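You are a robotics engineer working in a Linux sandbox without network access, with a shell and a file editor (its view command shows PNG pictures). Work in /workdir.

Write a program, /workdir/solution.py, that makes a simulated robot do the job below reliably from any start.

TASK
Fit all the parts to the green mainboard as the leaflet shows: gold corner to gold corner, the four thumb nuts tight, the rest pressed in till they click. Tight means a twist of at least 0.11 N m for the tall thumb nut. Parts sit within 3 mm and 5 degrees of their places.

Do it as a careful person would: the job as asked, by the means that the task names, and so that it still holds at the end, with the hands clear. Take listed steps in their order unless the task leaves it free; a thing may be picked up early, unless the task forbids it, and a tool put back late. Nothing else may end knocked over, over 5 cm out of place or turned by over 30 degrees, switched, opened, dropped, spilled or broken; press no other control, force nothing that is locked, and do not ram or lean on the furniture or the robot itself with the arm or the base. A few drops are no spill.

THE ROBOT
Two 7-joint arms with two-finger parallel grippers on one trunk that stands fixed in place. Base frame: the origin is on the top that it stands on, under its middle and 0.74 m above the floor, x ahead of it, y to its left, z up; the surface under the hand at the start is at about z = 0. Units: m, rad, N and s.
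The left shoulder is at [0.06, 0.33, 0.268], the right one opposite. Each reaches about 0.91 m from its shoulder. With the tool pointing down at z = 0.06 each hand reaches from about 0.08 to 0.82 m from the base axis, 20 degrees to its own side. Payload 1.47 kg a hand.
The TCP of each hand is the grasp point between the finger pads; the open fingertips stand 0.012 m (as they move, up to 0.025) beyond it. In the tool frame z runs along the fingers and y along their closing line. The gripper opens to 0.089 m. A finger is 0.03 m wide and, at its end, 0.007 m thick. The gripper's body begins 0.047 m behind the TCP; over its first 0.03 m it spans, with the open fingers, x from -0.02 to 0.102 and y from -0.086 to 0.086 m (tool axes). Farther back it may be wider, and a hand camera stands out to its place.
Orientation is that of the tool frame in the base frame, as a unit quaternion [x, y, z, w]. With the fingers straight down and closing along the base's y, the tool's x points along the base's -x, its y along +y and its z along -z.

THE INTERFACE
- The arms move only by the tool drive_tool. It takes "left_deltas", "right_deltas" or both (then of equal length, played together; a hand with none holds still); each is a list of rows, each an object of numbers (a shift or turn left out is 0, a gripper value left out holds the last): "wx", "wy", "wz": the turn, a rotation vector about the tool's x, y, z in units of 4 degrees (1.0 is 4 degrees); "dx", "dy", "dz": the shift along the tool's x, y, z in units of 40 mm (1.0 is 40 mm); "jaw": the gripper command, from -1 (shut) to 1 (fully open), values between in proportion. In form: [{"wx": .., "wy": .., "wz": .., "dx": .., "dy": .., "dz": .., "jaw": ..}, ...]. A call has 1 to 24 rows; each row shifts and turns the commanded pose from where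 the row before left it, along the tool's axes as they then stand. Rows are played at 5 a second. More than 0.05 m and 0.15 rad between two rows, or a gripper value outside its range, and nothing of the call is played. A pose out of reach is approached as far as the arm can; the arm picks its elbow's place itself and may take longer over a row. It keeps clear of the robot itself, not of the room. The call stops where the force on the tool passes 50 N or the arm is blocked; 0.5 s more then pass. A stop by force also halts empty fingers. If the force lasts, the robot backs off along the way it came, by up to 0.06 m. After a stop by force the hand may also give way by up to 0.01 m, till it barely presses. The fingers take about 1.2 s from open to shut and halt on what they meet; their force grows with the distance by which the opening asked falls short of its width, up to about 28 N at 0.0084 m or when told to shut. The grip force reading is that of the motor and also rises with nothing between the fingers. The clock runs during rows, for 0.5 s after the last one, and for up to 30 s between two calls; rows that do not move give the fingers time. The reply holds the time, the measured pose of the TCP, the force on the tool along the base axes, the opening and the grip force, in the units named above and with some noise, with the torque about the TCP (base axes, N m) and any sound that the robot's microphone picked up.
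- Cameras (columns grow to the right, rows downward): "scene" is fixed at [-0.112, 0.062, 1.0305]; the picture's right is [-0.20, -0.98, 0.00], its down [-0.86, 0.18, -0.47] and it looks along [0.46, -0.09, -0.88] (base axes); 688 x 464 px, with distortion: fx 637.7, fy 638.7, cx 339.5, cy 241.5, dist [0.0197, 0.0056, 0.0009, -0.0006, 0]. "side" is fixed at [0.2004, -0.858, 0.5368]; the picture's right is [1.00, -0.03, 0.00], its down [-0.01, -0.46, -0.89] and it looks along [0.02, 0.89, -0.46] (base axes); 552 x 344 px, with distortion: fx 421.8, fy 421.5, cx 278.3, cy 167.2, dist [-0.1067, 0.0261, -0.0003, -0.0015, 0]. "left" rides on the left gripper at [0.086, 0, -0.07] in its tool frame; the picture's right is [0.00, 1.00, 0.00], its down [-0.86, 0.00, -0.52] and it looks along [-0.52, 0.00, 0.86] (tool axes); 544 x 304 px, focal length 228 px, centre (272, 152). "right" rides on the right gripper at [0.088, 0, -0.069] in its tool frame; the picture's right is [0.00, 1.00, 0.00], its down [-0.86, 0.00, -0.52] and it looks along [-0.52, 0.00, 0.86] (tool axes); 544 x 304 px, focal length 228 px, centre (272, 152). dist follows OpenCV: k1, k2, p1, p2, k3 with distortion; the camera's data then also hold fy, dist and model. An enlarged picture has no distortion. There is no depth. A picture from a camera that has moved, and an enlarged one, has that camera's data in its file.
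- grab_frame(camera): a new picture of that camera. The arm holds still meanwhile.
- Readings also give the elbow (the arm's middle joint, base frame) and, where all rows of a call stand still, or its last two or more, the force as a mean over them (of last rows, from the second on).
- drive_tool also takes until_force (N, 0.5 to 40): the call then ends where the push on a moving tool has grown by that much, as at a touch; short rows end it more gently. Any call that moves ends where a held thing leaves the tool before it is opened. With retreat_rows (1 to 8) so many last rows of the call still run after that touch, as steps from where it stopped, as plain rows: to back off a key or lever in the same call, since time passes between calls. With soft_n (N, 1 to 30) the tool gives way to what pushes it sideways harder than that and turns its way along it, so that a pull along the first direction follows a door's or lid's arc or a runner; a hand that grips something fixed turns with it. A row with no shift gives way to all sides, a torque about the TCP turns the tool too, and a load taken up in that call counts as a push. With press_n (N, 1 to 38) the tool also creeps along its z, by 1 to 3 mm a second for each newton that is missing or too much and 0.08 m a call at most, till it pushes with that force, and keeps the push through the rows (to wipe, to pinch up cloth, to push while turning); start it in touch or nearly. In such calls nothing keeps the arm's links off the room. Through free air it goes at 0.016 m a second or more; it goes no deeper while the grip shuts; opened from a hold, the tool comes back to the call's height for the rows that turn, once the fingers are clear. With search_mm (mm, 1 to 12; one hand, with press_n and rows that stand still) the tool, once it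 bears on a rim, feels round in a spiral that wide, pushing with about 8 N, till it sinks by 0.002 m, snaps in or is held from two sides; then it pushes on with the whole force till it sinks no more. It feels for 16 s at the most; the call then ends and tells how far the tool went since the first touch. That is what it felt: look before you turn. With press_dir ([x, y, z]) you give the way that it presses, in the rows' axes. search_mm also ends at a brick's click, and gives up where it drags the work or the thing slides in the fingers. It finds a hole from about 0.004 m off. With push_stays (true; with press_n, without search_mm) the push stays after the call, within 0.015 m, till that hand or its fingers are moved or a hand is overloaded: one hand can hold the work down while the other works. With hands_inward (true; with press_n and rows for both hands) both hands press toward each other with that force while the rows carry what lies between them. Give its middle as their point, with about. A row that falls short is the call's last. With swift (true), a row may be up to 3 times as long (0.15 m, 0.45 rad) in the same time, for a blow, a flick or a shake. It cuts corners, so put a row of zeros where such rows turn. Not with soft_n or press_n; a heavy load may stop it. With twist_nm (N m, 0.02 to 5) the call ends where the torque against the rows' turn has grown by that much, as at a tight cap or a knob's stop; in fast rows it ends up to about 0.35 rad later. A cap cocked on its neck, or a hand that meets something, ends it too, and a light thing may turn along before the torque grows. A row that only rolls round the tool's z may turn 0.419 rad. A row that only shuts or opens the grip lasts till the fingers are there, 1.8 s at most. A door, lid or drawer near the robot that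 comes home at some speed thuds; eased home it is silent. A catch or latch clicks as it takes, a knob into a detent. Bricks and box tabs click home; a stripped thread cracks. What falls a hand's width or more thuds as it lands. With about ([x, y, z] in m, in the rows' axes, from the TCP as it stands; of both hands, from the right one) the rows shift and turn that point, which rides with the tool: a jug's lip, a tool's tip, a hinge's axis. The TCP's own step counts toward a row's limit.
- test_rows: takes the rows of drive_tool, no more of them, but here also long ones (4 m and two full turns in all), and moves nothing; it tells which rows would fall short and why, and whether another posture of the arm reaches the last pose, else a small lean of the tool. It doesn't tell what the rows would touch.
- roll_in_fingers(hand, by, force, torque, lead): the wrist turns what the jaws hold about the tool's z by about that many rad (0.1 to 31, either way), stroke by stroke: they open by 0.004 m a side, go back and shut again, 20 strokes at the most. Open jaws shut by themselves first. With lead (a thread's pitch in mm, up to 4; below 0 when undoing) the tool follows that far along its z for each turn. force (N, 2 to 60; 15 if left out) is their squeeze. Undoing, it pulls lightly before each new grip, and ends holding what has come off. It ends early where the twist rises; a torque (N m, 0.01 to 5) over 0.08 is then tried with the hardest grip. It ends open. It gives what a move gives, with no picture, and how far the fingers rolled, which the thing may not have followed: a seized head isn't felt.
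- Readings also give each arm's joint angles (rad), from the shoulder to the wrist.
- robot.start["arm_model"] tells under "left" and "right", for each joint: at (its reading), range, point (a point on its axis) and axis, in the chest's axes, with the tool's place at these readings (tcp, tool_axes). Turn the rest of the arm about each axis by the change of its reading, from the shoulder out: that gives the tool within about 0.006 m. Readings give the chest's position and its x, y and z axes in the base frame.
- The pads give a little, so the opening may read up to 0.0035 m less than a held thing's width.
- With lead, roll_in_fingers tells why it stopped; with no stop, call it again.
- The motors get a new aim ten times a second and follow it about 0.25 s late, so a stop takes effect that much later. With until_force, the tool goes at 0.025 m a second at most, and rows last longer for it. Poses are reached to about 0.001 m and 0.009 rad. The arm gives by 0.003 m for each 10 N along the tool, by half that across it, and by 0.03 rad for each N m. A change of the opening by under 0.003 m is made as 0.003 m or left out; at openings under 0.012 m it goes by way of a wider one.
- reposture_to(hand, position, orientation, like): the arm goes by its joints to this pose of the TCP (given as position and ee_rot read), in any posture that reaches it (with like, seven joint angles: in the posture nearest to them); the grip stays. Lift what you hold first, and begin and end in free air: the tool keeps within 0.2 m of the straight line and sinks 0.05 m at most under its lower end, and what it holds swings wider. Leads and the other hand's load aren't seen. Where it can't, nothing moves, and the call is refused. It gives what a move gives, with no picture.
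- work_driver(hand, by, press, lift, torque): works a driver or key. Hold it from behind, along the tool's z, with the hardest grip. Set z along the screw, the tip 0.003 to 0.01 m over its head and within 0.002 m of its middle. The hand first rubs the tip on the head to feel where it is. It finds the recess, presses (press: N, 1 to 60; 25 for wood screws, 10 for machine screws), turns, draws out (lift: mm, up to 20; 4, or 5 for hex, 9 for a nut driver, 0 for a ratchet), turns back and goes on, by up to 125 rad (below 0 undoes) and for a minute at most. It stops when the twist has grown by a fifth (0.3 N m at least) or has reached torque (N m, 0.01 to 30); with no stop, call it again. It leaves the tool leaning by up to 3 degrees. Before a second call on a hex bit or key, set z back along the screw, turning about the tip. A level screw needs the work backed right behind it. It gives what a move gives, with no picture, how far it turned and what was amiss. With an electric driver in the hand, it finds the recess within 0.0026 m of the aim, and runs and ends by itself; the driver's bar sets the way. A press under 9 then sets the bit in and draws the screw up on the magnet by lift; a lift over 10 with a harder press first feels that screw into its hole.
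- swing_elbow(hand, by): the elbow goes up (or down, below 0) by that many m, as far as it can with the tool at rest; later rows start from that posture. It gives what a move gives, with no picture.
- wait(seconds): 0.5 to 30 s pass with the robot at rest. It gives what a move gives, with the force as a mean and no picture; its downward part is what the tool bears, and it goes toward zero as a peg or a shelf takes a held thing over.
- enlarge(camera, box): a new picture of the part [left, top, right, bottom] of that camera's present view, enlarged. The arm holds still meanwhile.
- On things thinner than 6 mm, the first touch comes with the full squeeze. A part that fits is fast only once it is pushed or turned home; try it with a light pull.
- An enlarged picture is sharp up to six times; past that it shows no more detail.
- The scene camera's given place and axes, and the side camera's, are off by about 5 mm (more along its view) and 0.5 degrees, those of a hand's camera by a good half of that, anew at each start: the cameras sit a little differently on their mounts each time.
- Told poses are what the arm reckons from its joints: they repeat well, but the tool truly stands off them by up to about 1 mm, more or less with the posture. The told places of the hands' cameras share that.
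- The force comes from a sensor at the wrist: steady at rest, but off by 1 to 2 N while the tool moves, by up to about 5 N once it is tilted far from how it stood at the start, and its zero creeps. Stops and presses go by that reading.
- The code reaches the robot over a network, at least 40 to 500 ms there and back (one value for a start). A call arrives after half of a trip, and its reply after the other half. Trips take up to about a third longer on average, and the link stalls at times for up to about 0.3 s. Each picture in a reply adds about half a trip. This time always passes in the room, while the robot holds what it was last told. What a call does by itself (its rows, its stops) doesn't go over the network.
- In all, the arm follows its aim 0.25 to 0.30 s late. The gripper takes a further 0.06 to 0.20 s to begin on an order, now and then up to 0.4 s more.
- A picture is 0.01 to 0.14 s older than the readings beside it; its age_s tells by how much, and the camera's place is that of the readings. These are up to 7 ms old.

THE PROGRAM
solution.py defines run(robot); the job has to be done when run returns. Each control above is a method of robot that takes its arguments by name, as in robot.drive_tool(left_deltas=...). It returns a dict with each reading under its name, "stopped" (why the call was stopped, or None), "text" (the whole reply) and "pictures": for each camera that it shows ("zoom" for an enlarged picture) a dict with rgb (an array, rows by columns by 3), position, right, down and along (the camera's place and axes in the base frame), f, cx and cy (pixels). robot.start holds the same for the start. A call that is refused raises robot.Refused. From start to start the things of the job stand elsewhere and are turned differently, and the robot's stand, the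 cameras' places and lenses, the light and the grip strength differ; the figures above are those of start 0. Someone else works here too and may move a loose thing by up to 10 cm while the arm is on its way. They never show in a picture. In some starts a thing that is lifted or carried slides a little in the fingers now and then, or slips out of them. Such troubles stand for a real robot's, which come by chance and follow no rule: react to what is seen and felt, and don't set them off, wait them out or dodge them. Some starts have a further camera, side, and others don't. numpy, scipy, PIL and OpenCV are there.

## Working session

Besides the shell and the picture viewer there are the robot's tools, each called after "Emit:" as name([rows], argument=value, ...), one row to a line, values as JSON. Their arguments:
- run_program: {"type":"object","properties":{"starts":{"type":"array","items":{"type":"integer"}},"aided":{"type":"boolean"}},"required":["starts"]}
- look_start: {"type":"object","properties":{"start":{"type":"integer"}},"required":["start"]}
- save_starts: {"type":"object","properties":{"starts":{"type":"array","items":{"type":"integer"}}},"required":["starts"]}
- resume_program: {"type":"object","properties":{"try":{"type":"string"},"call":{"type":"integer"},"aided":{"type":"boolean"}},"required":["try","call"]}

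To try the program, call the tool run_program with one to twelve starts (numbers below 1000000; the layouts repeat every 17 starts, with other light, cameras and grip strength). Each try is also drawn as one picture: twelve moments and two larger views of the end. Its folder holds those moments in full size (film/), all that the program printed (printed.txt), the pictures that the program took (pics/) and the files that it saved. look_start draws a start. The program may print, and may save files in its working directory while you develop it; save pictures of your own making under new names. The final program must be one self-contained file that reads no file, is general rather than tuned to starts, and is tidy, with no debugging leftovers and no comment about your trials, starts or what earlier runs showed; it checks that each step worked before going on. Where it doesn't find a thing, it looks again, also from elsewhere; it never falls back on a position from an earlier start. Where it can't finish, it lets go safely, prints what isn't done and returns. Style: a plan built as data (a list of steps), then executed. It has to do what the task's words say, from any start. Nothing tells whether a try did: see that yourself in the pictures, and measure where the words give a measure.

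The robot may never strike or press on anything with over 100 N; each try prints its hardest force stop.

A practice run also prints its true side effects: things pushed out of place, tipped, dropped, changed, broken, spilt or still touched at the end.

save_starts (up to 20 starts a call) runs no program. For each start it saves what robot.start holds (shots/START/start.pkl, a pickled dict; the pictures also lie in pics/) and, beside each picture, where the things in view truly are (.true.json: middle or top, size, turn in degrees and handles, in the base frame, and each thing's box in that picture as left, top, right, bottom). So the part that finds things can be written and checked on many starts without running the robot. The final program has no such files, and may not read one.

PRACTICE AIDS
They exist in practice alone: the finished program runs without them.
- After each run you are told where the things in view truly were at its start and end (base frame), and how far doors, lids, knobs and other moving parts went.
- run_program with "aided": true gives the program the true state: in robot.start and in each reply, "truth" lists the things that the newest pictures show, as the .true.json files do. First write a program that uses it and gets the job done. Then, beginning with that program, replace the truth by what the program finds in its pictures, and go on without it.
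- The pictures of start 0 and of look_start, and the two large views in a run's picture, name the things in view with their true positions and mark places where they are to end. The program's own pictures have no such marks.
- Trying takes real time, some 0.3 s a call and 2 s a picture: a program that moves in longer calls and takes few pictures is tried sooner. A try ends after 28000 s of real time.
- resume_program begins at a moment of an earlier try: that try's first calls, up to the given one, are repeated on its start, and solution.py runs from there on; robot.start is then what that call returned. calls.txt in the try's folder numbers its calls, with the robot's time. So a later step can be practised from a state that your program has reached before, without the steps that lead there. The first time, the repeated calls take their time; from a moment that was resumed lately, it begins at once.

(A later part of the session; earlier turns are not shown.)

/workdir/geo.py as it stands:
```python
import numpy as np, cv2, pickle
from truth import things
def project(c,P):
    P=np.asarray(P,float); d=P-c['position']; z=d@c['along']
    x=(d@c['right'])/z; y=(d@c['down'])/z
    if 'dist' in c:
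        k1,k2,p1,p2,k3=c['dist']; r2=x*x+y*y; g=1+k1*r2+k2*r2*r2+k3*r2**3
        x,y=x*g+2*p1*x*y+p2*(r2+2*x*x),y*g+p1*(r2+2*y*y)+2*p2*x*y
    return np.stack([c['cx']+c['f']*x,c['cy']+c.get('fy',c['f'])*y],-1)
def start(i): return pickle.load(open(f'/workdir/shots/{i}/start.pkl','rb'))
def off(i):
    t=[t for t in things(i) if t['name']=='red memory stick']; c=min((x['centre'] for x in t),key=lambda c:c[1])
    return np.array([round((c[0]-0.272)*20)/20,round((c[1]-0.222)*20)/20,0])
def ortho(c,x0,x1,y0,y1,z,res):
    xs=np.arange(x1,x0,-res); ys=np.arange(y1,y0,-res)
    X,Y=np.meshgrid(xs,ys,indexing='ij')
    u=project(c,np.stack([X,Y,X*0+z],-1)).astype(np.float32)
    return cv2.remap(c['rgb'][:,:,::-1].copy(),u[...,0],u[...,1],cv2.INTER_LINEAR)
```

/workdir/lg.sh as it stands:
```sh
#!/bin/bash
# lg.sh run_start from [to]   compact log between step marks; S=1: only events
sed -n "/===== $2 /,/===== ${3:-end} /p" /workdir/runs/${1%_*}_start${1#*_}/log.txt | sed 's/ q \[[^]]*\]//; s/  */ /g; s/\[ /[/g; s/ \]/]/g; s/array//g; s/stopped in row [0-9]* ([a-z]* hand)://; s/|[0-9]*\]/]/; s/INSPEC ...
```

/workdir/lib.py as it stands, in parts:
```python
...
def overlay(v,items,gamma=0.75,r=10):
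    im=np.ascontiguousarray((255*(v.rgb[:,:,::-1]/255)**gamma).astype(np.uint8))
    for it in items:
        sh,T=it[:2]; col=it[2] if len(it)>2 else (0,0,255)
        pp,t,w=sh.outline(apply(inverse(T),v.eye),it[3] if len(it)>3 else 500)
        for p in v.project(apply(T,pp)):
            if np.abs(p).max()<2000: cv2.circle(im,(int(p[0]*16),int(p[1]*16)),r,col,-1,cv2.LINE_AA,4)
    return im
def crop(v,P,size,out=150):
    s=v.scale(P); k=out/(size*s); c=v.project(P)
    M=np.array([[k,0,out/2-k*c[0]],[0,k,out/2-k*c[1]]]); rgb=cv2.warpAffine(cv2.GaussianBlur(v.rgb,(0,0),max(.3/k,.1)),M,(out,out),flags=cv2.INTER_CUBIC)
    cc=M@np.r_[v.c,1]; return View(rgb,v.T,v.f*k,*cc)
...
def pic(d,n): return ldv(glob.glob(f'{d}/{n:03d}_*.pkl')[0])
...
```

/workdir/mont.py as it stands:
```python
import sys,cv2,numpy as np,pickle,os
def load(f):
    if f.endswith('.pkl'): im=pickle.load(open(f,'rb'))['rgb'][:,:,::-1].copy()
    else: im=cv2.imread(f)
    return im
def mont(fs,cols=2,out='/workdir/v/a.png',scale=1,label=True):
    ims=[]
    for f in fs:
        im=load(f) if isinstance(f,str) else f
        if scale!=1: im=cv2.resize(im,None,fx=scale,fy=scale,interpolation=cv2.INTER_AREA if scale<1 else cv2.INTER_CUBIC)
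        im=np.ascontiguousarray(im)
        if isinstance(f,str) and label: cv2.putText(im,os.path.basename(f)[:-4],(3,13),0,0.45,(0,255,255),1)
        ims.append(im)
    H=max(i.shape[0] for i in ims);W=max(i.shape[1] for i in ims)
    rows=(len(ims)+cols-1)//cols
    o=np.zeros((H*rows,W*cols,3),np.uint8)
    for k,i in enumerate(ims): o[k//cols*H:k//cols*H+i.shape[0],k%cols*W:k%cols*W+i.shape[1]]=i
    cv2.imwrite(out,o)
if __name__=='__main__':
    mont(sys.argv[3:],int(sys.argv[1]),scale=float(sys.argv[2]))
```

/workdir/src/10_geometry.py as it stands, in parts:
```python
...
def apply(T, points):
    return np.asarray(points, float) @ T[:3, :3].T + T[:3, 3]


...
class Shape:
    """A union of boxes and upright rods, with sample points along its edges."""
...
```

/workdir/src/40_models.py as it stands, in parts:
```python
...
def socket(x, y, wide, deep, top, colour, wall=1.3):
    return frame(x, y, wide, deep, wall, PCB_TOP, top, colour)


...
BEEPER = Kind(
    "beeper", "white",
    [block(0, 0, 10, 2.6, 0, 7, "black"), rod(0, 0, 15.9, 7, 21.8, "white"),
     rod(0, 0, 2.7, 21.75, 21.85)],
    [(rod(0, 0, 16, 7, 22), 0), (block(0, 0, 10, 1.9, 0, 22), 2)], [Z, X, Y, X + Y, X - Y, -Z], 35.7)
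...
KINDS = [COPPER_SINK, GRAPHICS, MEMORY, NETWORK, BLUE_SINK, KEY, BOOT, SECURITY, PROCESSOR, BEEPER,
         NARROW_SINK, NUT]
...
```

```bash
cd /workdir; W=200 ./lg.sh 019_0 17 end | grep -v '^\[[0-9]*\]  *[lr] .*w[0-9.]* $' ; grep -B3 "no free way" runs/019_start0/log.txt | sed 's/  */ /g' | cut -c1-200 | head -30
```

```text
[564] ===== 17 clock 564.5 pic 81
[576] PIN network card -> 0.61 [-318.2 119.5 16.5] r[57.3 78.3 62.9]
[576] PIN thumb nut -> 0.32 [-219.1 99.4 30] r[5.9 -99.7 3.5]
[576] PIN thumb nut -> 0.26 [-316.6 171.6 17.7] r[117.8 4.4 104.8]
[576] PICK left c7.8 ['Site'] tilt 2/90 51.4 [63.4] [3.4 -3 25.7]
[589] CONFIRM 0.77 [0.78 0.98 0.87] [0.9 0.49 0.05]
[600] LAY 3.7 [379.5 -84.1 36.5] r[168.6 -61.5 3.4]
[618]  l [379.3 -84.6 38.2] F [-0.2 0.2 0.3] w52.0  TOUCH 
[622] SETBACK the network card had to be moved to a place with more room 84
[636] PIN network card -> 0.54 [391.3 -62.1 5.7] r[86.4 -31.3 -32.4]
[636] PIN thumb nut -> 0.30 [325.1 -39.9 48.7] r[150.9 -69.2 35.1]
[636] PICK left c9.2 ['Site'] tilt 14/90 51.4 [63.4] [20.4 1 25.7]
[652] CONFIRM 0.68 [0.72 0.91 1] [0.35 -2 0.05]
[663] LAY 2.0 [390.4 -93.1 29] r[163.1 -59.9 19.9]
[672]  l [390.5 -93.2 27.5] F [-0.1 0.2 0] w52.0  TOUCH 
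[675] SETBACK the network card had to be moved to a place with more room 87
[690] PIN network card -> 0.56 [393.6 -64.5 6.8] r[87.4 -31.6 -32.5]
[690] PIN thumb nut -> 0.52 [303.3 -44 21.3] r[134.7 -21.3 100.4]
[690] PICK left c9.1 ['Site'] tilt 14/90 51.4 [63.4] [3.4 0 25.7]
[707] CONFIRM 0.72 [0.77 0.9 0.97] [0.57 0.13 -0.06]
[719] LAY 1.9 [412.1 -116.3 29.5] r[57.7 156.4 -5.6]
[719] SETBACK no free way for the right arm to a place where it can wait 90
[719] LAY 1.9 [412.1 -116.3 29.5] r[57.7 156.4 -5.6]
[719] SETBACK no free way for the right arm to a place where it can wait 90
[719] LAY 1.9 [412.1 -116.3 29.5] r[57.7 156.4 -5.6]
[719] SETBACK no free way for the right arm to a place where it can wait 90
[719] LAY 1.9 [412.1 -116.3 29.5] r[57.7 156.4 -5.6]
[719] SETBACK no free way for the right arm to a place where it can wait 90
[719] TRUTH network card [380.5 -93.7 53] -130.0 90
[719] ===== end clock 718.9 pic 90
[419|71] . l [-98.6 86.3 106.5] e [-0.8 0.1 -0.2] 0.2 F [0. 0.2 0.1] w16.0 q [-1.1 0.3 1.9 2.6 -1.3 0.8 2. ] 
[419|71] SETBACK the beeper does not go in 63
[419|72] LAY 1.5 [ 375.8 -125. 32.1] r[160.4 -45.7 45.4]
[419|74] SETBACK no free way for the right arm to a place where it can wait 63
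--
[717|106] . l [374.6 -83.1 42.3] e [-0.2 -0.6 0.6] 0.2 F [-0.1 0.4 -1.2] w52.0 q [1.3 1. 0. 1.1 0.2 0.9 2. ] 
[719|106] . l [374.9 -83.2 71.7] e [ 0.1 -0.7 -0. ] 0.2 F [-0.5 0.5 -1.1] w52.0 q [1.3 0.9 0. 1.1 0.2 0.9 2. ] 
[719|106] LAY 1.9 [ 412.1 -116.3 29.5] r[ 57.7 156.4 -5.6]
[719|106] SETBACK no free way for the right arm to a place where it can wait 90
[719|106] LAY 1.9 [ 412.1 -116.3 29.5] r[ 57.7 156.4 -5.6]
[719|106] SETBACK no free way for the right arm to a place where it can wait 90
[719|106] LAY 1.9 [ 412.1 -116.3 29.5] r[ 57.7 156.4 -5.6]
[719|106] SETBACK no free way for the right arm to a place where it can wait 90
[719|107] LAY 1.9 [ 412.1 -116.3 29.5] r[ 57.7 156.4 -5.6]
[719|107] SETBACK no free way for the right arm to a place where it can wait 90
```

```bash
cd /workdir; S=1 W=175 ./lg.sh 019_10 14 15 | sed 's/hardest.*//' | head -52; cat show.py
```

```text
[166] ===== 14 clock 165.6 pic 33
[175] PIN beeper -> 0.73 [303.2 85.4 12.9] r[1.3 -1.4 86]
[175] PIN licence key -> 0.50 [261 84.4 11] r[-0.6 -0.9 -178.7]
[175] PIN narrow heat sink -> 0.48 [278.6 141.2 6.7] r[86.8 -16.3 -11.3]
[175] PICK right c0.6 ['Site', 'Site'] tilt 1/0 16.0 [28.0, 25.0] [0 0 10]
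[184] CONFIRM 0.93 [0.94 0.98 1] [0.16 -0.28 0]
[201] INSP 0.49 0.50 [-0.47 -0.86 0.04] [-0.18 1.3 -23.38] [-100.8 94.2 50.3] r[1.5 -0.2 23.4] 38
[201] SEAT 0.0 25.0
[201] SETBACK the beeper has turned in the fingers 38
[213]  l [-290.2 -10.4 305.4] F [0.6 0.6 -0.1] w28.8 stopped (left hand): the arm was blocked (forearm on something outside) the left forearm leant on something, up to 146 N|h
[213] SETBACK the left arm was stopped: stopped (left hand): the arm was blocked (forearm on something outside); the commanded pose is now the measured one 38
[215]  l [-459.9 20.7 379.8] F [0.6 0.4 -0.3] w28.8 
[215] LAY 1.5 [-138.8 -161.5 36.1] r[149.8 98.8 -1.6]
[217]  r [-98.7 95.2 286.9] F [0 0 0.1] w16.0 
[219]  r [-138.4 -161.9 66.4] F [0.1 0.2 -0.1] w16.0 
[221]  r [-138.8 -161.7 47.9] F [0.1 0 -0.2] w16.0 
[223]  r [-139 -161.4 38] F [0.2 0.4 0.4] w16.0  TOUCH 
[224]  r [-139 -161.5 37.9] F [0.1 0 -0.1] w31.6 
[226]  r [-138 -160.4 93.5] F [0 0 -0.2] w31.6 
[229]  r [85.4 83.9 250.7] F [-0.1 0 -0.1] w31.6 
[231]  r [379.2 19.6 380] F [0.1 0 -0.1] w31.6 
[233]  l [-158.5 -172.5 115.1] F [0.3 -0.1 -0.3] w28.8 
[235]  l [-155.1 -133.1 113] F [0.9 -0.6 -0.7] w28.8 
[235] PIN beeper -> 0.79 [-140.2 -163.2 1.5] r[-0.3 -0.2 151.6]
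[235] PIN thumb nut -> 0.32 [-151.2 -126.8 19.3] r[-55.6 -78 -95.6]
[235] PICK right c0.7 ['Site', 'Site'] tilt 0/0 16.0 [28.0, 25.0] [-0 0 10]
[242]  r [379.7 20.2 380.4] F [0 0 0] w27.7 
[244]  l [-460.2 20.5 380.2] F [0.3 0.1 -0.3] w28.8 
[246]  r [80.4 82.6 249.6] F [0.1 0.1 0] w27.7 
[248]  r [-140.8 -162.4 91.3] F [0 0 0] w27.7 
[248] CONFIRM 0.94 [0.95 0.99 1] [0.69 0.4 -0.02]
[253]  r [-140.5 -163.4 37] F [0 0.1 0] w27.7 
[255]  r [-140.5 -163.4 36.9] F [0 0 0] w16.0 
[256]  r [-140.2 -163.5 50.7] F [-0.1 0 -0.2] w16.0 
[258]  r [-140.7 -162.9 81.6] F [0.1 0.2 -0.2] w16.0 
[261]  r [-99.4 95 156.1] F [-0.1 -0.1 -0.1] w16.0 
[262]  r [-100.3 94.9 86] F [0.1 -0.1 -0.5] w16.0 
[265]  l [-290.5 -10.5 305.1] F [0.5 0.4 0.1] w28.8 
[267]  l [-116.6 -105.4 245.6] F [0.9 0.8 0.5] w28.8 
[267] INSP 0.51 0.53 [0.1 -1.15 -0.18] [0.59 0.68 -12.55] [-101.3 94.4 50.9] r[0.5 0.6 12.5] 43
[267] SEAT 0.0 25.0
[270]  r [-99.6 94.7 85.7] F [0.2 0 -0.1] w16.0 
[272]  r [-99.1 95 74.9] F [0.1 0 -0.1] w16.0 
[272] INSP 0.58 0.58 [-0.36 -0.24 0.18] [-0.4 2.37 0.16] [-99.9 94.5 39.5] r[2.5 -0.5 0] 45
[274]  r [-98.9 96.5 73.6] F [2.1 -0.5 0.5] w16.0 
[276]  r [-99 96.3 72.5] F [0.7 -0.5 0.7] w16.0  TOUCH 
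[276] DOWN [0.35 8.36 0.22] [-100 94.3 37.2] r[0.1 -0.1 0.1] 6.900000000000002
[278]  r [-99 96.3 72.5] F [0.7 -0.5 0.9] w16.0  TOUCH 
[281]  r [-99 96.2 72.4] F [0.6 -0.1 1.2] w16.0  TOUCH 
[281] PUSHED False [0.44 8.26 0.42]
[281] INSP 0.59 0.59 [-0.2 0.19 -0.04] [-0.35 0.09 4.74] [-99.9 94.3 37.1] r[0.5 -0.3 -4.6] 47
[283]  r [-98.6 96.4 74.7] F [0.1 0 -0.1] w16.0 
"""show.py run_start n[:size] ... : pictures with overlay of the parts as known after it"""
exec(open('lib.py').read())
d='runs/%s_start%s'%tuple(sys.argv[1].split('_')); ims=[]
for a in sys.argv[2:]:
    if '_' in a: d='runs/%s_start%s'%tuple(a.split('_')); continue
    n=int(a.rstrip('o')); v=pic(d,n)
    try: s=pic(d,n+1).d['state'] if a.endswith('oo') else v.d['state']
    except IndexError: s=v.d['state']
    im=overlay(v,[(KINDS[k].shape,T,(0,255,255) if i is None else (255,0,255),150) for k,T,i in s['parts']] if a.endswith('o') else [],r=9)
    im=cv2.resize(im,(544,round(544*im.shape[0]/im.shape[1])))[:340]; im=cv2.copyMakeBorder(im,0,340-im.shape[0],0,0,0) if 'scene' in ''.join(sys.argv) else im[:304]
    ims.append(label(im,d[5:]+' '+v.name))
while len(ims)%3 and len(ims)>3: ims.append(0*ims[0])
cv2.imwrite('v/a.png',np.vstack([np.hstack(ims[i:i+3]) for i in range(0,len(ims),3)]))
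```

```bash
cd /workdir; python show.py 019_10 36 37 38 42oo 43oo 44 45 46 47
```

```text
(no output)
```

View /workdir/v/a.png

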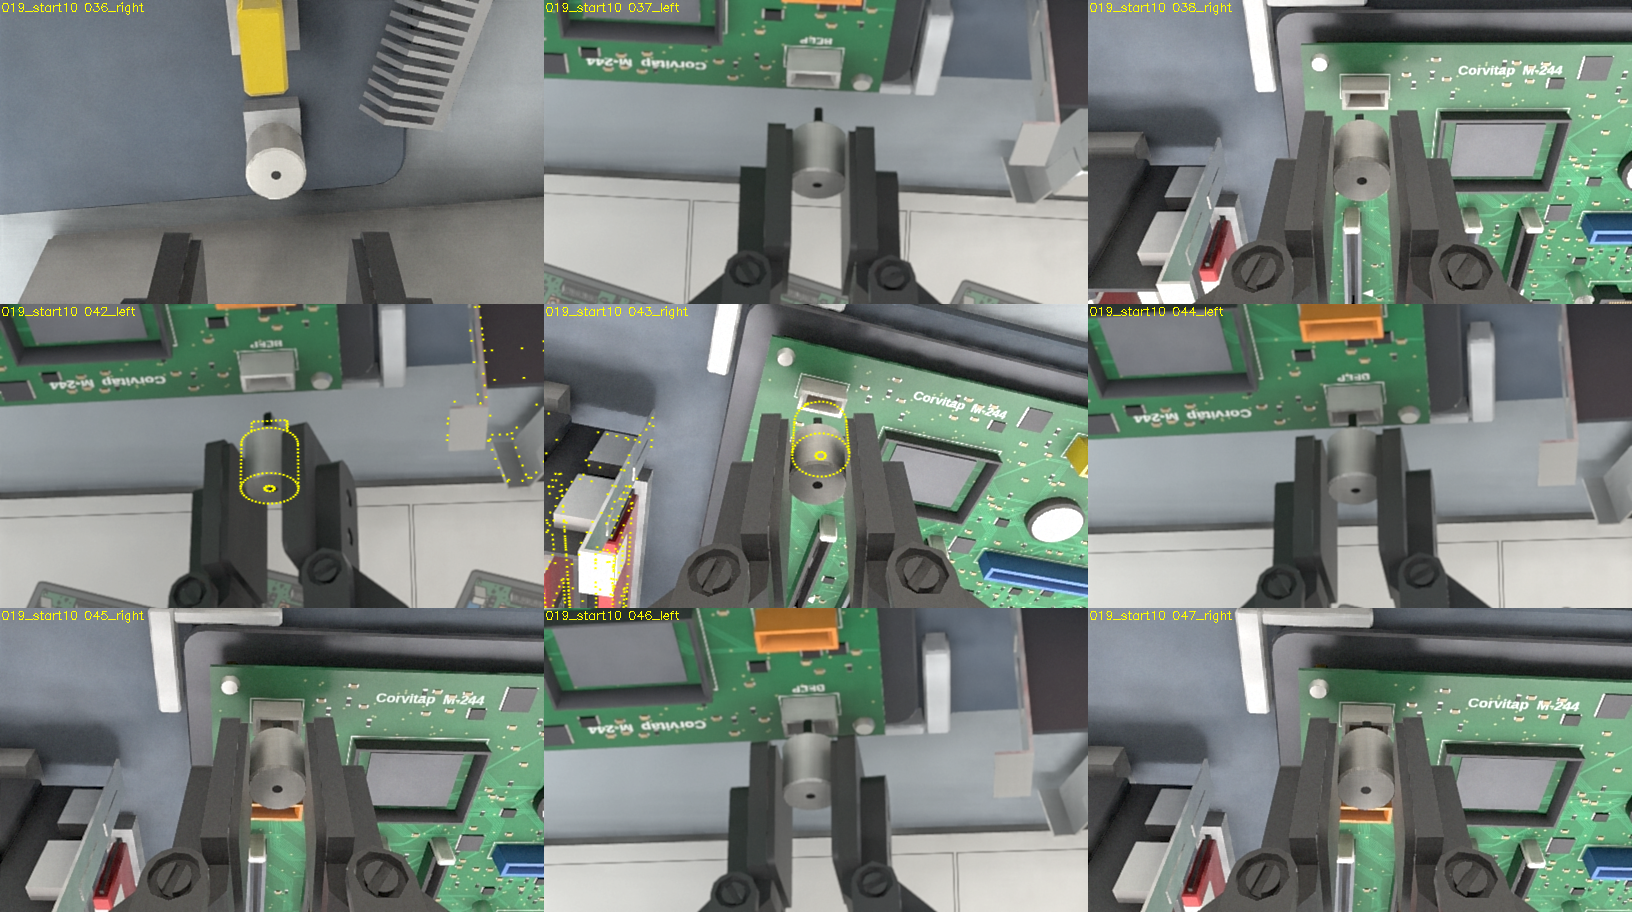

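```bash
cd /workdir; for s in 11 13 12; do echo == $s; S=1 W=150 ./lg.sh 019_$s 14 15 | grep -v -e PIN -e PRESSED -e "=====" -e SEAT -e MEET| head -26; done
```

```text
== 11
[237] PICK left c7.8 ['Site', 'Site'] tilt 44/45 16.0 [28.0, 25.0] [6.18 -1.66 11.5]
[260] CONFIRM 0.76 [0.78 0.94 1] [-0.73 -0.74 0.12]
[281] INSP 0.64 0.60 [-0.7 0.34 -0.8] [3.58 1.97 6.13] [-100.9 94 52] r[2.2 -3.7 173.1] 46
[287] INSP 0.57 0.58 [0.39 -0.07 -0.2] [-0.52 0.32 -0.39] [-100.1 94 40.1] r[-0.3 0.1 -179.6] 48
[291]  l [-124.7 99.5 62.6] F [0.3 -0.1 2.1] w15.6  TOUCH 
[291] DOWN [1.01 6.77 0.08] [-100.9 94.4 35.6] r[0.1 0.1 180] 6.900000000000002
[295]  l [-124.8 99 56.4] F [0.3 -0.5 1.4] w15.6  TOUCH heard: snap
[295] PUSHED True [0.89 0.66 0.49]
[298] CHECK beeper 0.86 [-99.2 93.8 30.4] r[-3.3 2.2 179.9] [0.81 1.6 2.54] True 50
[308]  r [-100 93.6 76.6] F [-0.6 0.2 0.2] w0.0  TOUCH 
[312]  r [-99.1 92.9 76.2] F [-1 -0.6 1.3] w0.0  TOUCH 
[317]  r [-99.2 92.8 76.2] F [-1.2 -1.2 2.7] w0.0  TOUCH 
[322]  r [-99.4 93.1 76.3] F [-0.8 -0.2 3.1] w0.0  TOUCH 
[327] CHECK beeper 0.89 [-99.5 94 29.9] r[-0.5 -1.3 179.9] [0.51 1.12 0.89] False 52
[336]  r [-100.1 94.2 76.5] F [-0.4 0 0.6] w0.0  TOUCH 
[340]  r [-99.6 93.9 76.4] F [-0.9 -0.8 1.6] w0.0  TOUCH 
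[344]  r [-99.3 93.3 76.4] F [-1 -0.9 1.7] w0.0  TOUCH 
[350]  r [-99.2 93.5 76.5] F [-1.1 -1.2 2.7] w0.0  TOUCH 
[354] CHECK beeper 0.88 [-99.5 94 29.8] r[-0.3 -1.2 179.9] [0.53 1.05 0.76] False 54
[363]  r [-100 93.6 76.2] F [-0.5 0.5 0.9] w0.0  TOUCH 
[368]  r [-99.3 93.4 76.3] F [-1 -0.6 2] w0.0  TOUCH 
[372]  r [-99.3 93.2 76.3] F [-1.1 -1.1 2.9] w0.0  TOUCH 
[377]  r [-99 93.3 76.4] F [-1.3 -1.4 3.6] w0.0  TOUCH 
[382] CHECK beeper 0.90 [-99.5 94 29.8] r[-0.3 -1 179.9] [0.5 1 0.64] False 56
[382] SETBACK the beeper does not go home 56
[382] CHECK beeper 0.89 [-99.5 94 29.8] r[-0.3 -1.1 179.9] [0.49 1.02 0.7] False 58
== 13
[250] PICK left c5.3 ['Site', 'Sharing'] tilt 17/105 16.0 [28.0, 26.0] [-6.4 0 -2]
[272] CONFIRM 0.73 [0.77 0.9 1] [0.63 -0.24 0.09]
[281] TAKE c1.0 tilt 0 16.0 [0 -1.6 14.5]
[292] INSP 0.63 0.62 [2.39 0.14 -1.32] [0.73 -0.06 1.81] [209.1 41.2 221.9] r[-78.7 13.1 -159.2] 40
[295] INSP 0.63 0.61 [-0.37 -0.7 -0.08] [-0.16 0.45 -2.31] [209.3 40.4 222] r[-79 9.6 -158.6] 42
[311] INSP 0.70 0.70 [0.28 -0.36 -1.23] [0.84 1.51 -2.59] [-100.9 95.3 51.8] r[1.5 1 2.5] 44
[314] INSP 0.71 0.70 [-1.17 0.4 1.09] [-0.67 2.28 -2.91] [-99.9 94 39.4] r[2.2 -0.8 3] 46
[318]  r [-99.4 92.7 78.8] F [-0.8 -0.4 0.1] w15.9  TOUCH 
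[318] DOWN [1.34 8.42 0.2] [-99.3 95.2 37.2] r[0.1 -0.2 0] 6.900000000000002
[321]  r [-99.4 92.2 75.3] F [0 0 0.8] w15.9  TOUCH 
[326]  r [-98.1 94.9 73.6] F [0.8 -0.6 1.8] w15.9  TOUCH 
[326] PUSHED False [4.49 3.29 1.59]
[326] INSP 0.45 0.72 [1.27 0.04 -2.22] [-1.56 -11.66 -7.7] [-98.7 94.9 33.9] r[-10.3 0.8 7.7] 48
[328] INSP 0.67 0.68 [-0.32 -0.38 -0.47] [1.74 -0.16 4.47] [-101 93.1 38.5] r[0.2 2.4 -4.3] 50
[333]  r [-100.3 87.6 74.1] F [0.4 0.3 1] w15.9  TOUCH 
[333] DOWN [0.66 6.69 0.51] [-99.8 94.6 35.5] r[0.3 0.1 -0.4] 6.900000000000002
[336]  r [-100.4 87.7 73] F [0.8 0 0.7] w15.9  TOUCH 
[340]  r [-100.6 87.8 72.9] F [2.3 0.3 0.6] w15.9  TOUCH 
[340] PUSHED False [0.83 5.48 0.36]
[340] INSP 0.75 0.75 [0.2 -0.18 -0.08] [-2.59 -1.74 4.03] [-99.6 94.3 34.3] r[-1.8 -1.4 -4.3] 52
[342] INSP 0.66 0.67 [0.07 0.14 0.29] [0.24 7.19 -1.79] [-99.7 95.2 39.9] r[7 -1 1.5] 54
[346]  r [-99 88.9 74.6] F [1.4 0.3 0.5] w15.9  TOUCH 
[346] DOWN [0.62 6.78 0.42] [-99.4 94.1 35.6] r[-0.3 -0.1 -0.2] 6.900000000000002
[351]  r [-99.1 88.7 68.2] F [2.4 0.8 0] w15.9  TOUCH heard: snap
[351] PUSHED True [0.52 0.4 0.28]
[354] CHECK beeper 0.87 [-99.5 94.1 30.1] r[-0.9 0.3 -0.2] [0.55 1.31 0.93] True 56
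== 12
[178] PICK left c7.1 ['Site', 'Sharing'] tilt 7/90 16.0 [28.0, 26.0] [-1.55 0.41 -5]
[198] CONFIRM 0.62 [0.72 0.72 1] [0.12 -0.02 0.03]
[208] TAKE c0.8 tilt 0 16.0 [1.39 -0.8 14.5]
[217] INSP 0.69 0.69 [-0.67 -0.45 -0.38] [1.53 4.59 1.26] [161.7 89.8 222.4] r[-69.2 14.4 -151.3] 38
[220] INSP 0.69 0.69 [0.87 -0.09 -0.4] [0.93 -0.92 -0.64] [160.8 89.7 222.1] r[-68.4 13 -152.5] 40
[236] INSP 0.55 0.55 [-1.21 -0.44 0.5] [-1.84 1.98 -3.94] [-99.6 94.2 50.4] r[2.6 1 3.9] 42
[240] INSP 0.65 0.66 [0.77 -0.56 -0.77] [-0.65 0.83 -5.14] [-101.2 94.5 40.2] r[1 0.8 5] 44
[245]  r [-99.4 96.4 74.8] F [1.2 0 1.4] w16.0  TOUCH 
[245] DOWN [0.76 6.62 0.25] [-100.2 94.7 35.4] r[0.1 0.2 0.1] 6.900000000000002
[248]  r [-99.4 96.4 74.9] F [1.1 -0.2 2.6] w16.0  TOUCH 
[252]  r [-99.4 96.9 74.5] F [2.7 0.9 2.5] w16.0  TOUCH 
[252] PUSHED False [1.48 6.31 0.53]
[252] INSP 0.63 0.65 [-0.04 0.25 -0.37] [2.14 -0.3 -1.61] [-100.6 94.9 35.5] r[-1.5 1.5 1.7] 46
[254] INSP 0.67 0.67 [-0.09 0.19 -0.26] [0.23 -1.28 1.54] [-98.4 92.3 38.4] r[-1.1 -1.4 -1.6] 48
[258]  r [-98.9 93.1 75.4] F [0.4 -0.2 0.9] w16.0  TOUCH 
[258] DOWN [2.04 7.82 0.69] [-98.9 92.3 36.6] r[-0.4 -0.4 -0.4] 6.900000000000002
[262]  r [-101 95.8 74.1] F [0.3 -0.6 2.3] w16.0  TOUCH 
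[270] PUSHED False [8.83 -0.67 1.89]
[270] INSP 0.36 0.66 [3.32 -0.26 -3.83] [-5.51 -38.89 0.96] [-98.5 95 35.8] r[-19.3 -32.1 -1.5] 50
[274] INSP 0.72 0.71 [0.78 0.27 -0.52] [4.21 0.69 -1.51] [-100.9 93.7 40.2] r[-1.4 2.1 3.5] 52
[279]  r [-89.6 86.9 65.8] F [2.5 -1.4 1.1] w16.0  TOUCH 
[279] DOWN [0.53 7.99 0.38] [-99.6 94.4 36.8] r[0.2 0.3 -0] 6.900000000000002
[284]  r [-89.6 86.9 58] F [3.7 0.3 0.3] w16.0  TOUCH heard: snap
[284] PUSHED True [0.45 0.24 0.62]
[287] CHECK beeper 0.89 [-99.2 94 29.9] r[-1.2 -0.6 -0] [0.8 1.13 1.33] True 54
```

```bash
cd /workdir; cat > /tmp/a.py <<'EOF'
exec(open('lib.py').read())
ims=[]
for d,n in (('019_start10',38),('019_start10',37),('019_start12',42),('019_start12',45),('019_start12',46)):
    v=pic('runs/'+d,n); B=v.d['state']['board']; c=crop(v,apply(B,(-100,94,36)),34,300)
    ims.append(np.vstack([overlay(c,[]),overlay(c,[(Shape(socket(-100, 94, 15.2, 7.9, 35.7, "white"),step=.5),B,(0,0,255),600)],r=12)]))
row=np.hstack(ims); ims=[]
for d,n in (('019_start0',36),('019_start0',37),('019_start13',37),('019_start13',38),('019_start11',43)):
    v=pic('runs/'+d,n); s=pic('runs/'+d,n+1).d['state']; T=[T for k,T,i in s['parts'] if KINDS[k] is BEEPER][0]
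    if d.endswith('t0') and n==37: T=[T for k,T,i in v.d['state']['parts'] if KINDS[k] is BEEPER][0]
    if n==38: T=[T for k,T,i in v.d['state']['parts'] if KINDS[k] is BEEPER][0]
    c=crop(v,apply(T,(0,0,9)),34,300); ims.append(overlay(c,[(Shape(BEEPER.solids,step=.7),T,(0,0,255),600)],r=12))
cv2.imwrite('v/a.png',np.vstack([row,np.hstack(ims)]))
EOF
python /tmp/a.py
```

```text
(no output)
```

View /workdir/v/a.png

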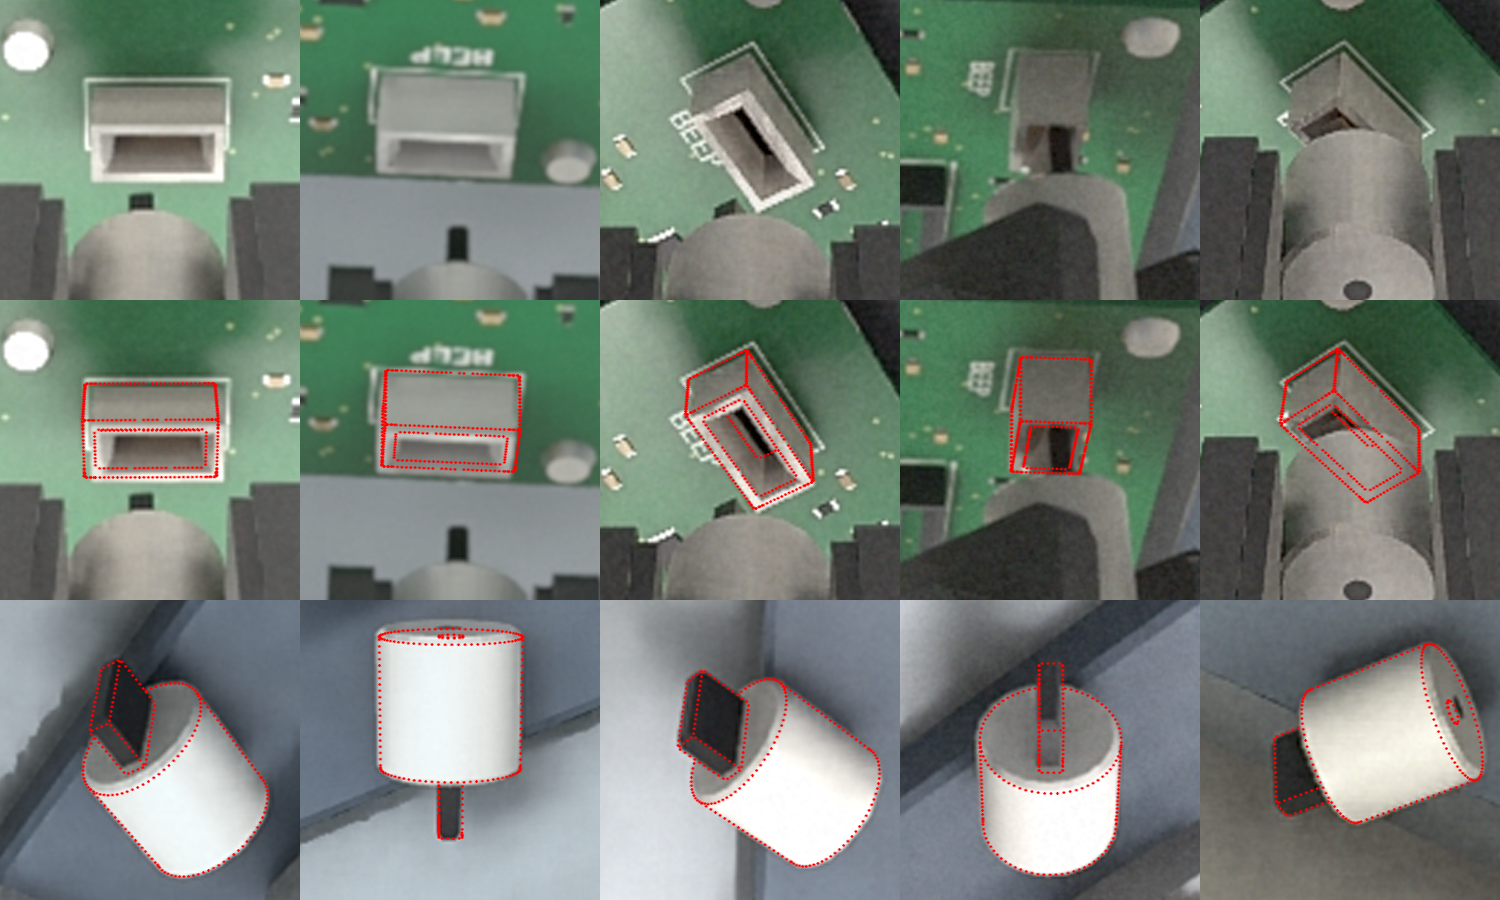

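```bash
cd /workdir; S=1 W=150 ./lg.sh 019_3 12 15 | grep -v -e "=====" -e SEAT -e MEET -e TOUCH; echo; S=1 W=150 ./lg.sh 019_13 12 14 | grep -v -e "=====" -e SEAT ; echo; S=1 W=150 ./lg.sh 019_11 12 14 | grep -v -e "=====" -e SEAT | head -12
```

```text
[146] PIN security module -> 0.60 [224.7 36.3 14.3] r[16.1 -119.7 -120.2]
[146] PIN licence key -> 0.58 [260.7 84.6 10.1] r[1.2 -0.2 178.4]
[146] PIN boot module -> 0.44 [175.6 84.3 10] r[-4.7 0.2 179.3]
[146] PIN beeper -> 0.39 [209 85.3 18.4] r[108.3 4.4 140.2]
[146] PIN narrow heat sink -> 0.55 [191.6 24.7 11.7] r[-0.3 -1.7 179.8]
[146] PICK right c8.2 ['Site'] tilt 4/90 18.7 [30.7] [0 -1 19]
[163] CONFIRM 0.72 [0.74 0.94 1] [-0.28 -0.24 0.02]
[173] LAY 4.5 [248.5 10.5 43.6] r[174.9 22.9 0.2]
[186] SETBACK the security module had to be moved to a place with more room 30
[192] PIN security module -> 0.60 [230.4 3.7 14.9] r[60 79.9 81]
[192] PIN copper heat sink -> 0.52 [217.3 -59.4 12.2] r[4.4 -1.8 178.8]
[192] PIN blue heat sink -> 0.75 [289.8 23 10.2] r[-1.1 0.7 154.6]
[192] PIN narrow heat sink -> 0.61 [191.4 24.1 11.9] r[-1 3.6 -178.9]
[192] PICK left c8.2 ['Site'] tilt 0/90 18.7 [30.7] [0 -2 19]
[209] CONFIRM 0.74 [0.77 0.95 0.95] [0.28 -0.11 -0.01]
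[219] LAY 4.8 [247.9 8.9 41.2] r[178.2 24 0.8]
[230] SETBACK the security module had to be moved to a place with more room 33
[245] PIN security module -> 0.57 [230.2 2.5 15] r[61.3 81 80.2]
[245] PIN copper heat sink -> 0.53 [217.1 -60.1 12.6] r[2.6 -1.4 178.4]
[245] PIN blue heat sink -> 0.75 [290.1 22.8 9.7] r[-1.1 0.6 154.4]
[245] PIN narrow heat sink -> 0.66 [191.7 24.2 11.5] r[-0.7 4 -179.1]
[245] PICK left c8.7 ['Site'] tilt 0/90 18.7 [30.7] [0 -2 21.4]
[263] CONFIRM 0.72 [0.74 0.94 0.96] [0.35 0.24 0.02]
[274] LAY 3.4 [239.5 40.5 41.4] r[-24.3 178.3 -0.1]
[288] SETBACK the security module had to be moved to a place with more room 36
[293] TRUTH security module [246 41.3 15] -165.0 90
[307] PIN beeper -> 0.36 [208.2 85.9 21.4] r[-97.7 36.1 -105]
[313] PIN beeper -> 0.21 [206.7 87.5 25.9] r[-102.6 67 -82.5]
[313] SETBACK the beeper is not where it was seen 39
[320] SIGHT beeper 0.30 [112.2 -34.3 27.8] r[-6.4 0.8 131.4]
[326] SIGHT beeper 0.45 [35.9 -163.5 0.1] r[2.3 -4.5 160.8]
[326] SIGHT thumb nut 0.32 [335.1 134.5 8] r[-48.9 -79 -57.4]
[344] PIN beeper -> 0.28 [44.3 -160.2 4.6] r[-28.8 -7.8 97.3]
[350] PIN beeper -> 0.36 [37.3 -153.7 -1.3] r[23.2 22.7 -112.6]
[350] PICK right c2.3 ['Site', 'Site'] tilt 22/30 16.0 [28.0, 25.0] [1.6 2.77 14.5]
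[367] CONFIRM 0.28 [0.3 0.92 1] [-0.79 -0.43 0.04]
[378] SETBACK the fingers did not get round the beeper 52
[392] PIN beeper -> 0.27 [32.5 -161.9 -1.3] r[-32.3 8.6 -144.9]
[397] PIN beeper -> 0.34 [35.3 -157.2 -3.4] r[-3.9 21.6 -104.1]
[397] PICK left c2.2 ['Site', 'Site'] tilt 27/30 16.0 [28.0, 25.0] [6.4 -0 17.5]
[405] CONFIRM 0.23 [0.24 0.9 1] [-0.08 0.23 0.04]
[405] SETBACK the beeper is no longer as it was seen 56

[120] PIN security module -> 0.65 [258 106.6 15.4] r[61.1 82.5 81.1]
[120] PIN licence key -> 0.49 [260.7 83.9 11.3] r[-2.1 -1.2 -179.2]
[120] PICK right c8.5 ['Site'] tilt 1/90 18.7 [25.7] [0 -2 28.6]
[133] CONFIRM 0.67 [0.71 0.91 1] [-0.22 -0.07 -0.04]
[142] LAY 1.6 [81.6 -168 29.4] r[-42.2 -174.2 -0.5]
[154]  r [81.3 -168.3 28.4] F [0.3 0.2 0.3] w18.9  TOUCH 
[157] SETBACK the security module had to be moved to a place with more room 28
[168] PIN security module -> 0.60 [55.9 -154.7 4.1] r[80.8 48.9 49.1]
[168] PICK right c5.6 ['Site', 'Sharing'] tilt 1/90 18.7 [30.7, 28.7] [0 -1 2.2]
[184] CONFIRM 0.72 [0.73 0.97 1] [-1.17 -0.45 0.1]
[193] TAKE c0.8 tilt 0 9.6 [0 0 23.8]
[196] MEET 2.4 [229.8 34.4 139] r[26.9 -46.8 -112.9]
[201] INSP 0.66 0.71 [1.33 -0.46 -3.21] [-2.68 3.25 -1.71] [233.1 33.4 140.7] r[29.1 -49.3 -108.7] 33
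[203] INSP 0.68 0.68 [-0.75 0.17 0.7] [2.79 -0.73 1.26] [231.9 33.8 140.6] r[28.9 -49.1 -111.9] 35
[224] SETBACK the robot refused reposture_to: it found no way there; nothing moved 35
[231] LAY 1.4 [244.8 -60 61.1] r[179.9 -0.1 -0.4]
[235]  l [243.2 -58.3 90.8] F [0.3 -0.6 0.2] w0.0 stopped (left hand): the held thing left the tool 
[235] SETBACK the security module slipped out of the fingers 35
[239] TRUTH security module [245 -58.2 26] 90.0 0

[100] PIN security module -> 0.64 [264.4 51.9 14.6] r[84.3 -36.5 -35.9]
[100] PIN licence key -> 0.60 [261.2 84.7 11.5] r[-1.4 0.4 178.1]
[100] PIN narrow heat sink -> 0.78 [181.4 37.5 15.4] r[29 106.5 113.2]
[100] PIN thumb nut -> 0.62 [245.7 -13.8 19.3] r[111.6 -17.9 110.9]
[100] PICK left c5.5 ['Site', 'Sharing'] tilt 0/90 18.7 [30.7, 28.7] [0 -2 7]
[117] CONFIRM 0.68 [0.7 0.97 1] [-0.47 -0.5 0.01]
[126] TAKE c1.6 tilt 0 9.6 [1.87 0 26.2]
[128] MEET 2.7 [207.8 40.5 219] r[35.2 35.1 84.8]
[136] INSP 0.62 0.65 [-0.2 -0.98 -1.15] [-2.29 2.4 -0.76] [206.5 39.5 219.5] r[37.5 36.9 86.7] 25
[139] INSP 0.64 0.64 [-0.52 0.01 0.57] [2.19 -0.45 1.03] [207.4 39.4 219.5] r[37.1 36.2 84.3] 27
[153]  r [195.2 54.3 216.4] F [-2.5 3.5 0.6] w0.0 stopped (right hand): the held thing left the tool heard: thud, thud
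[153] SETBACK the security module slipped out of the fingers 27
```

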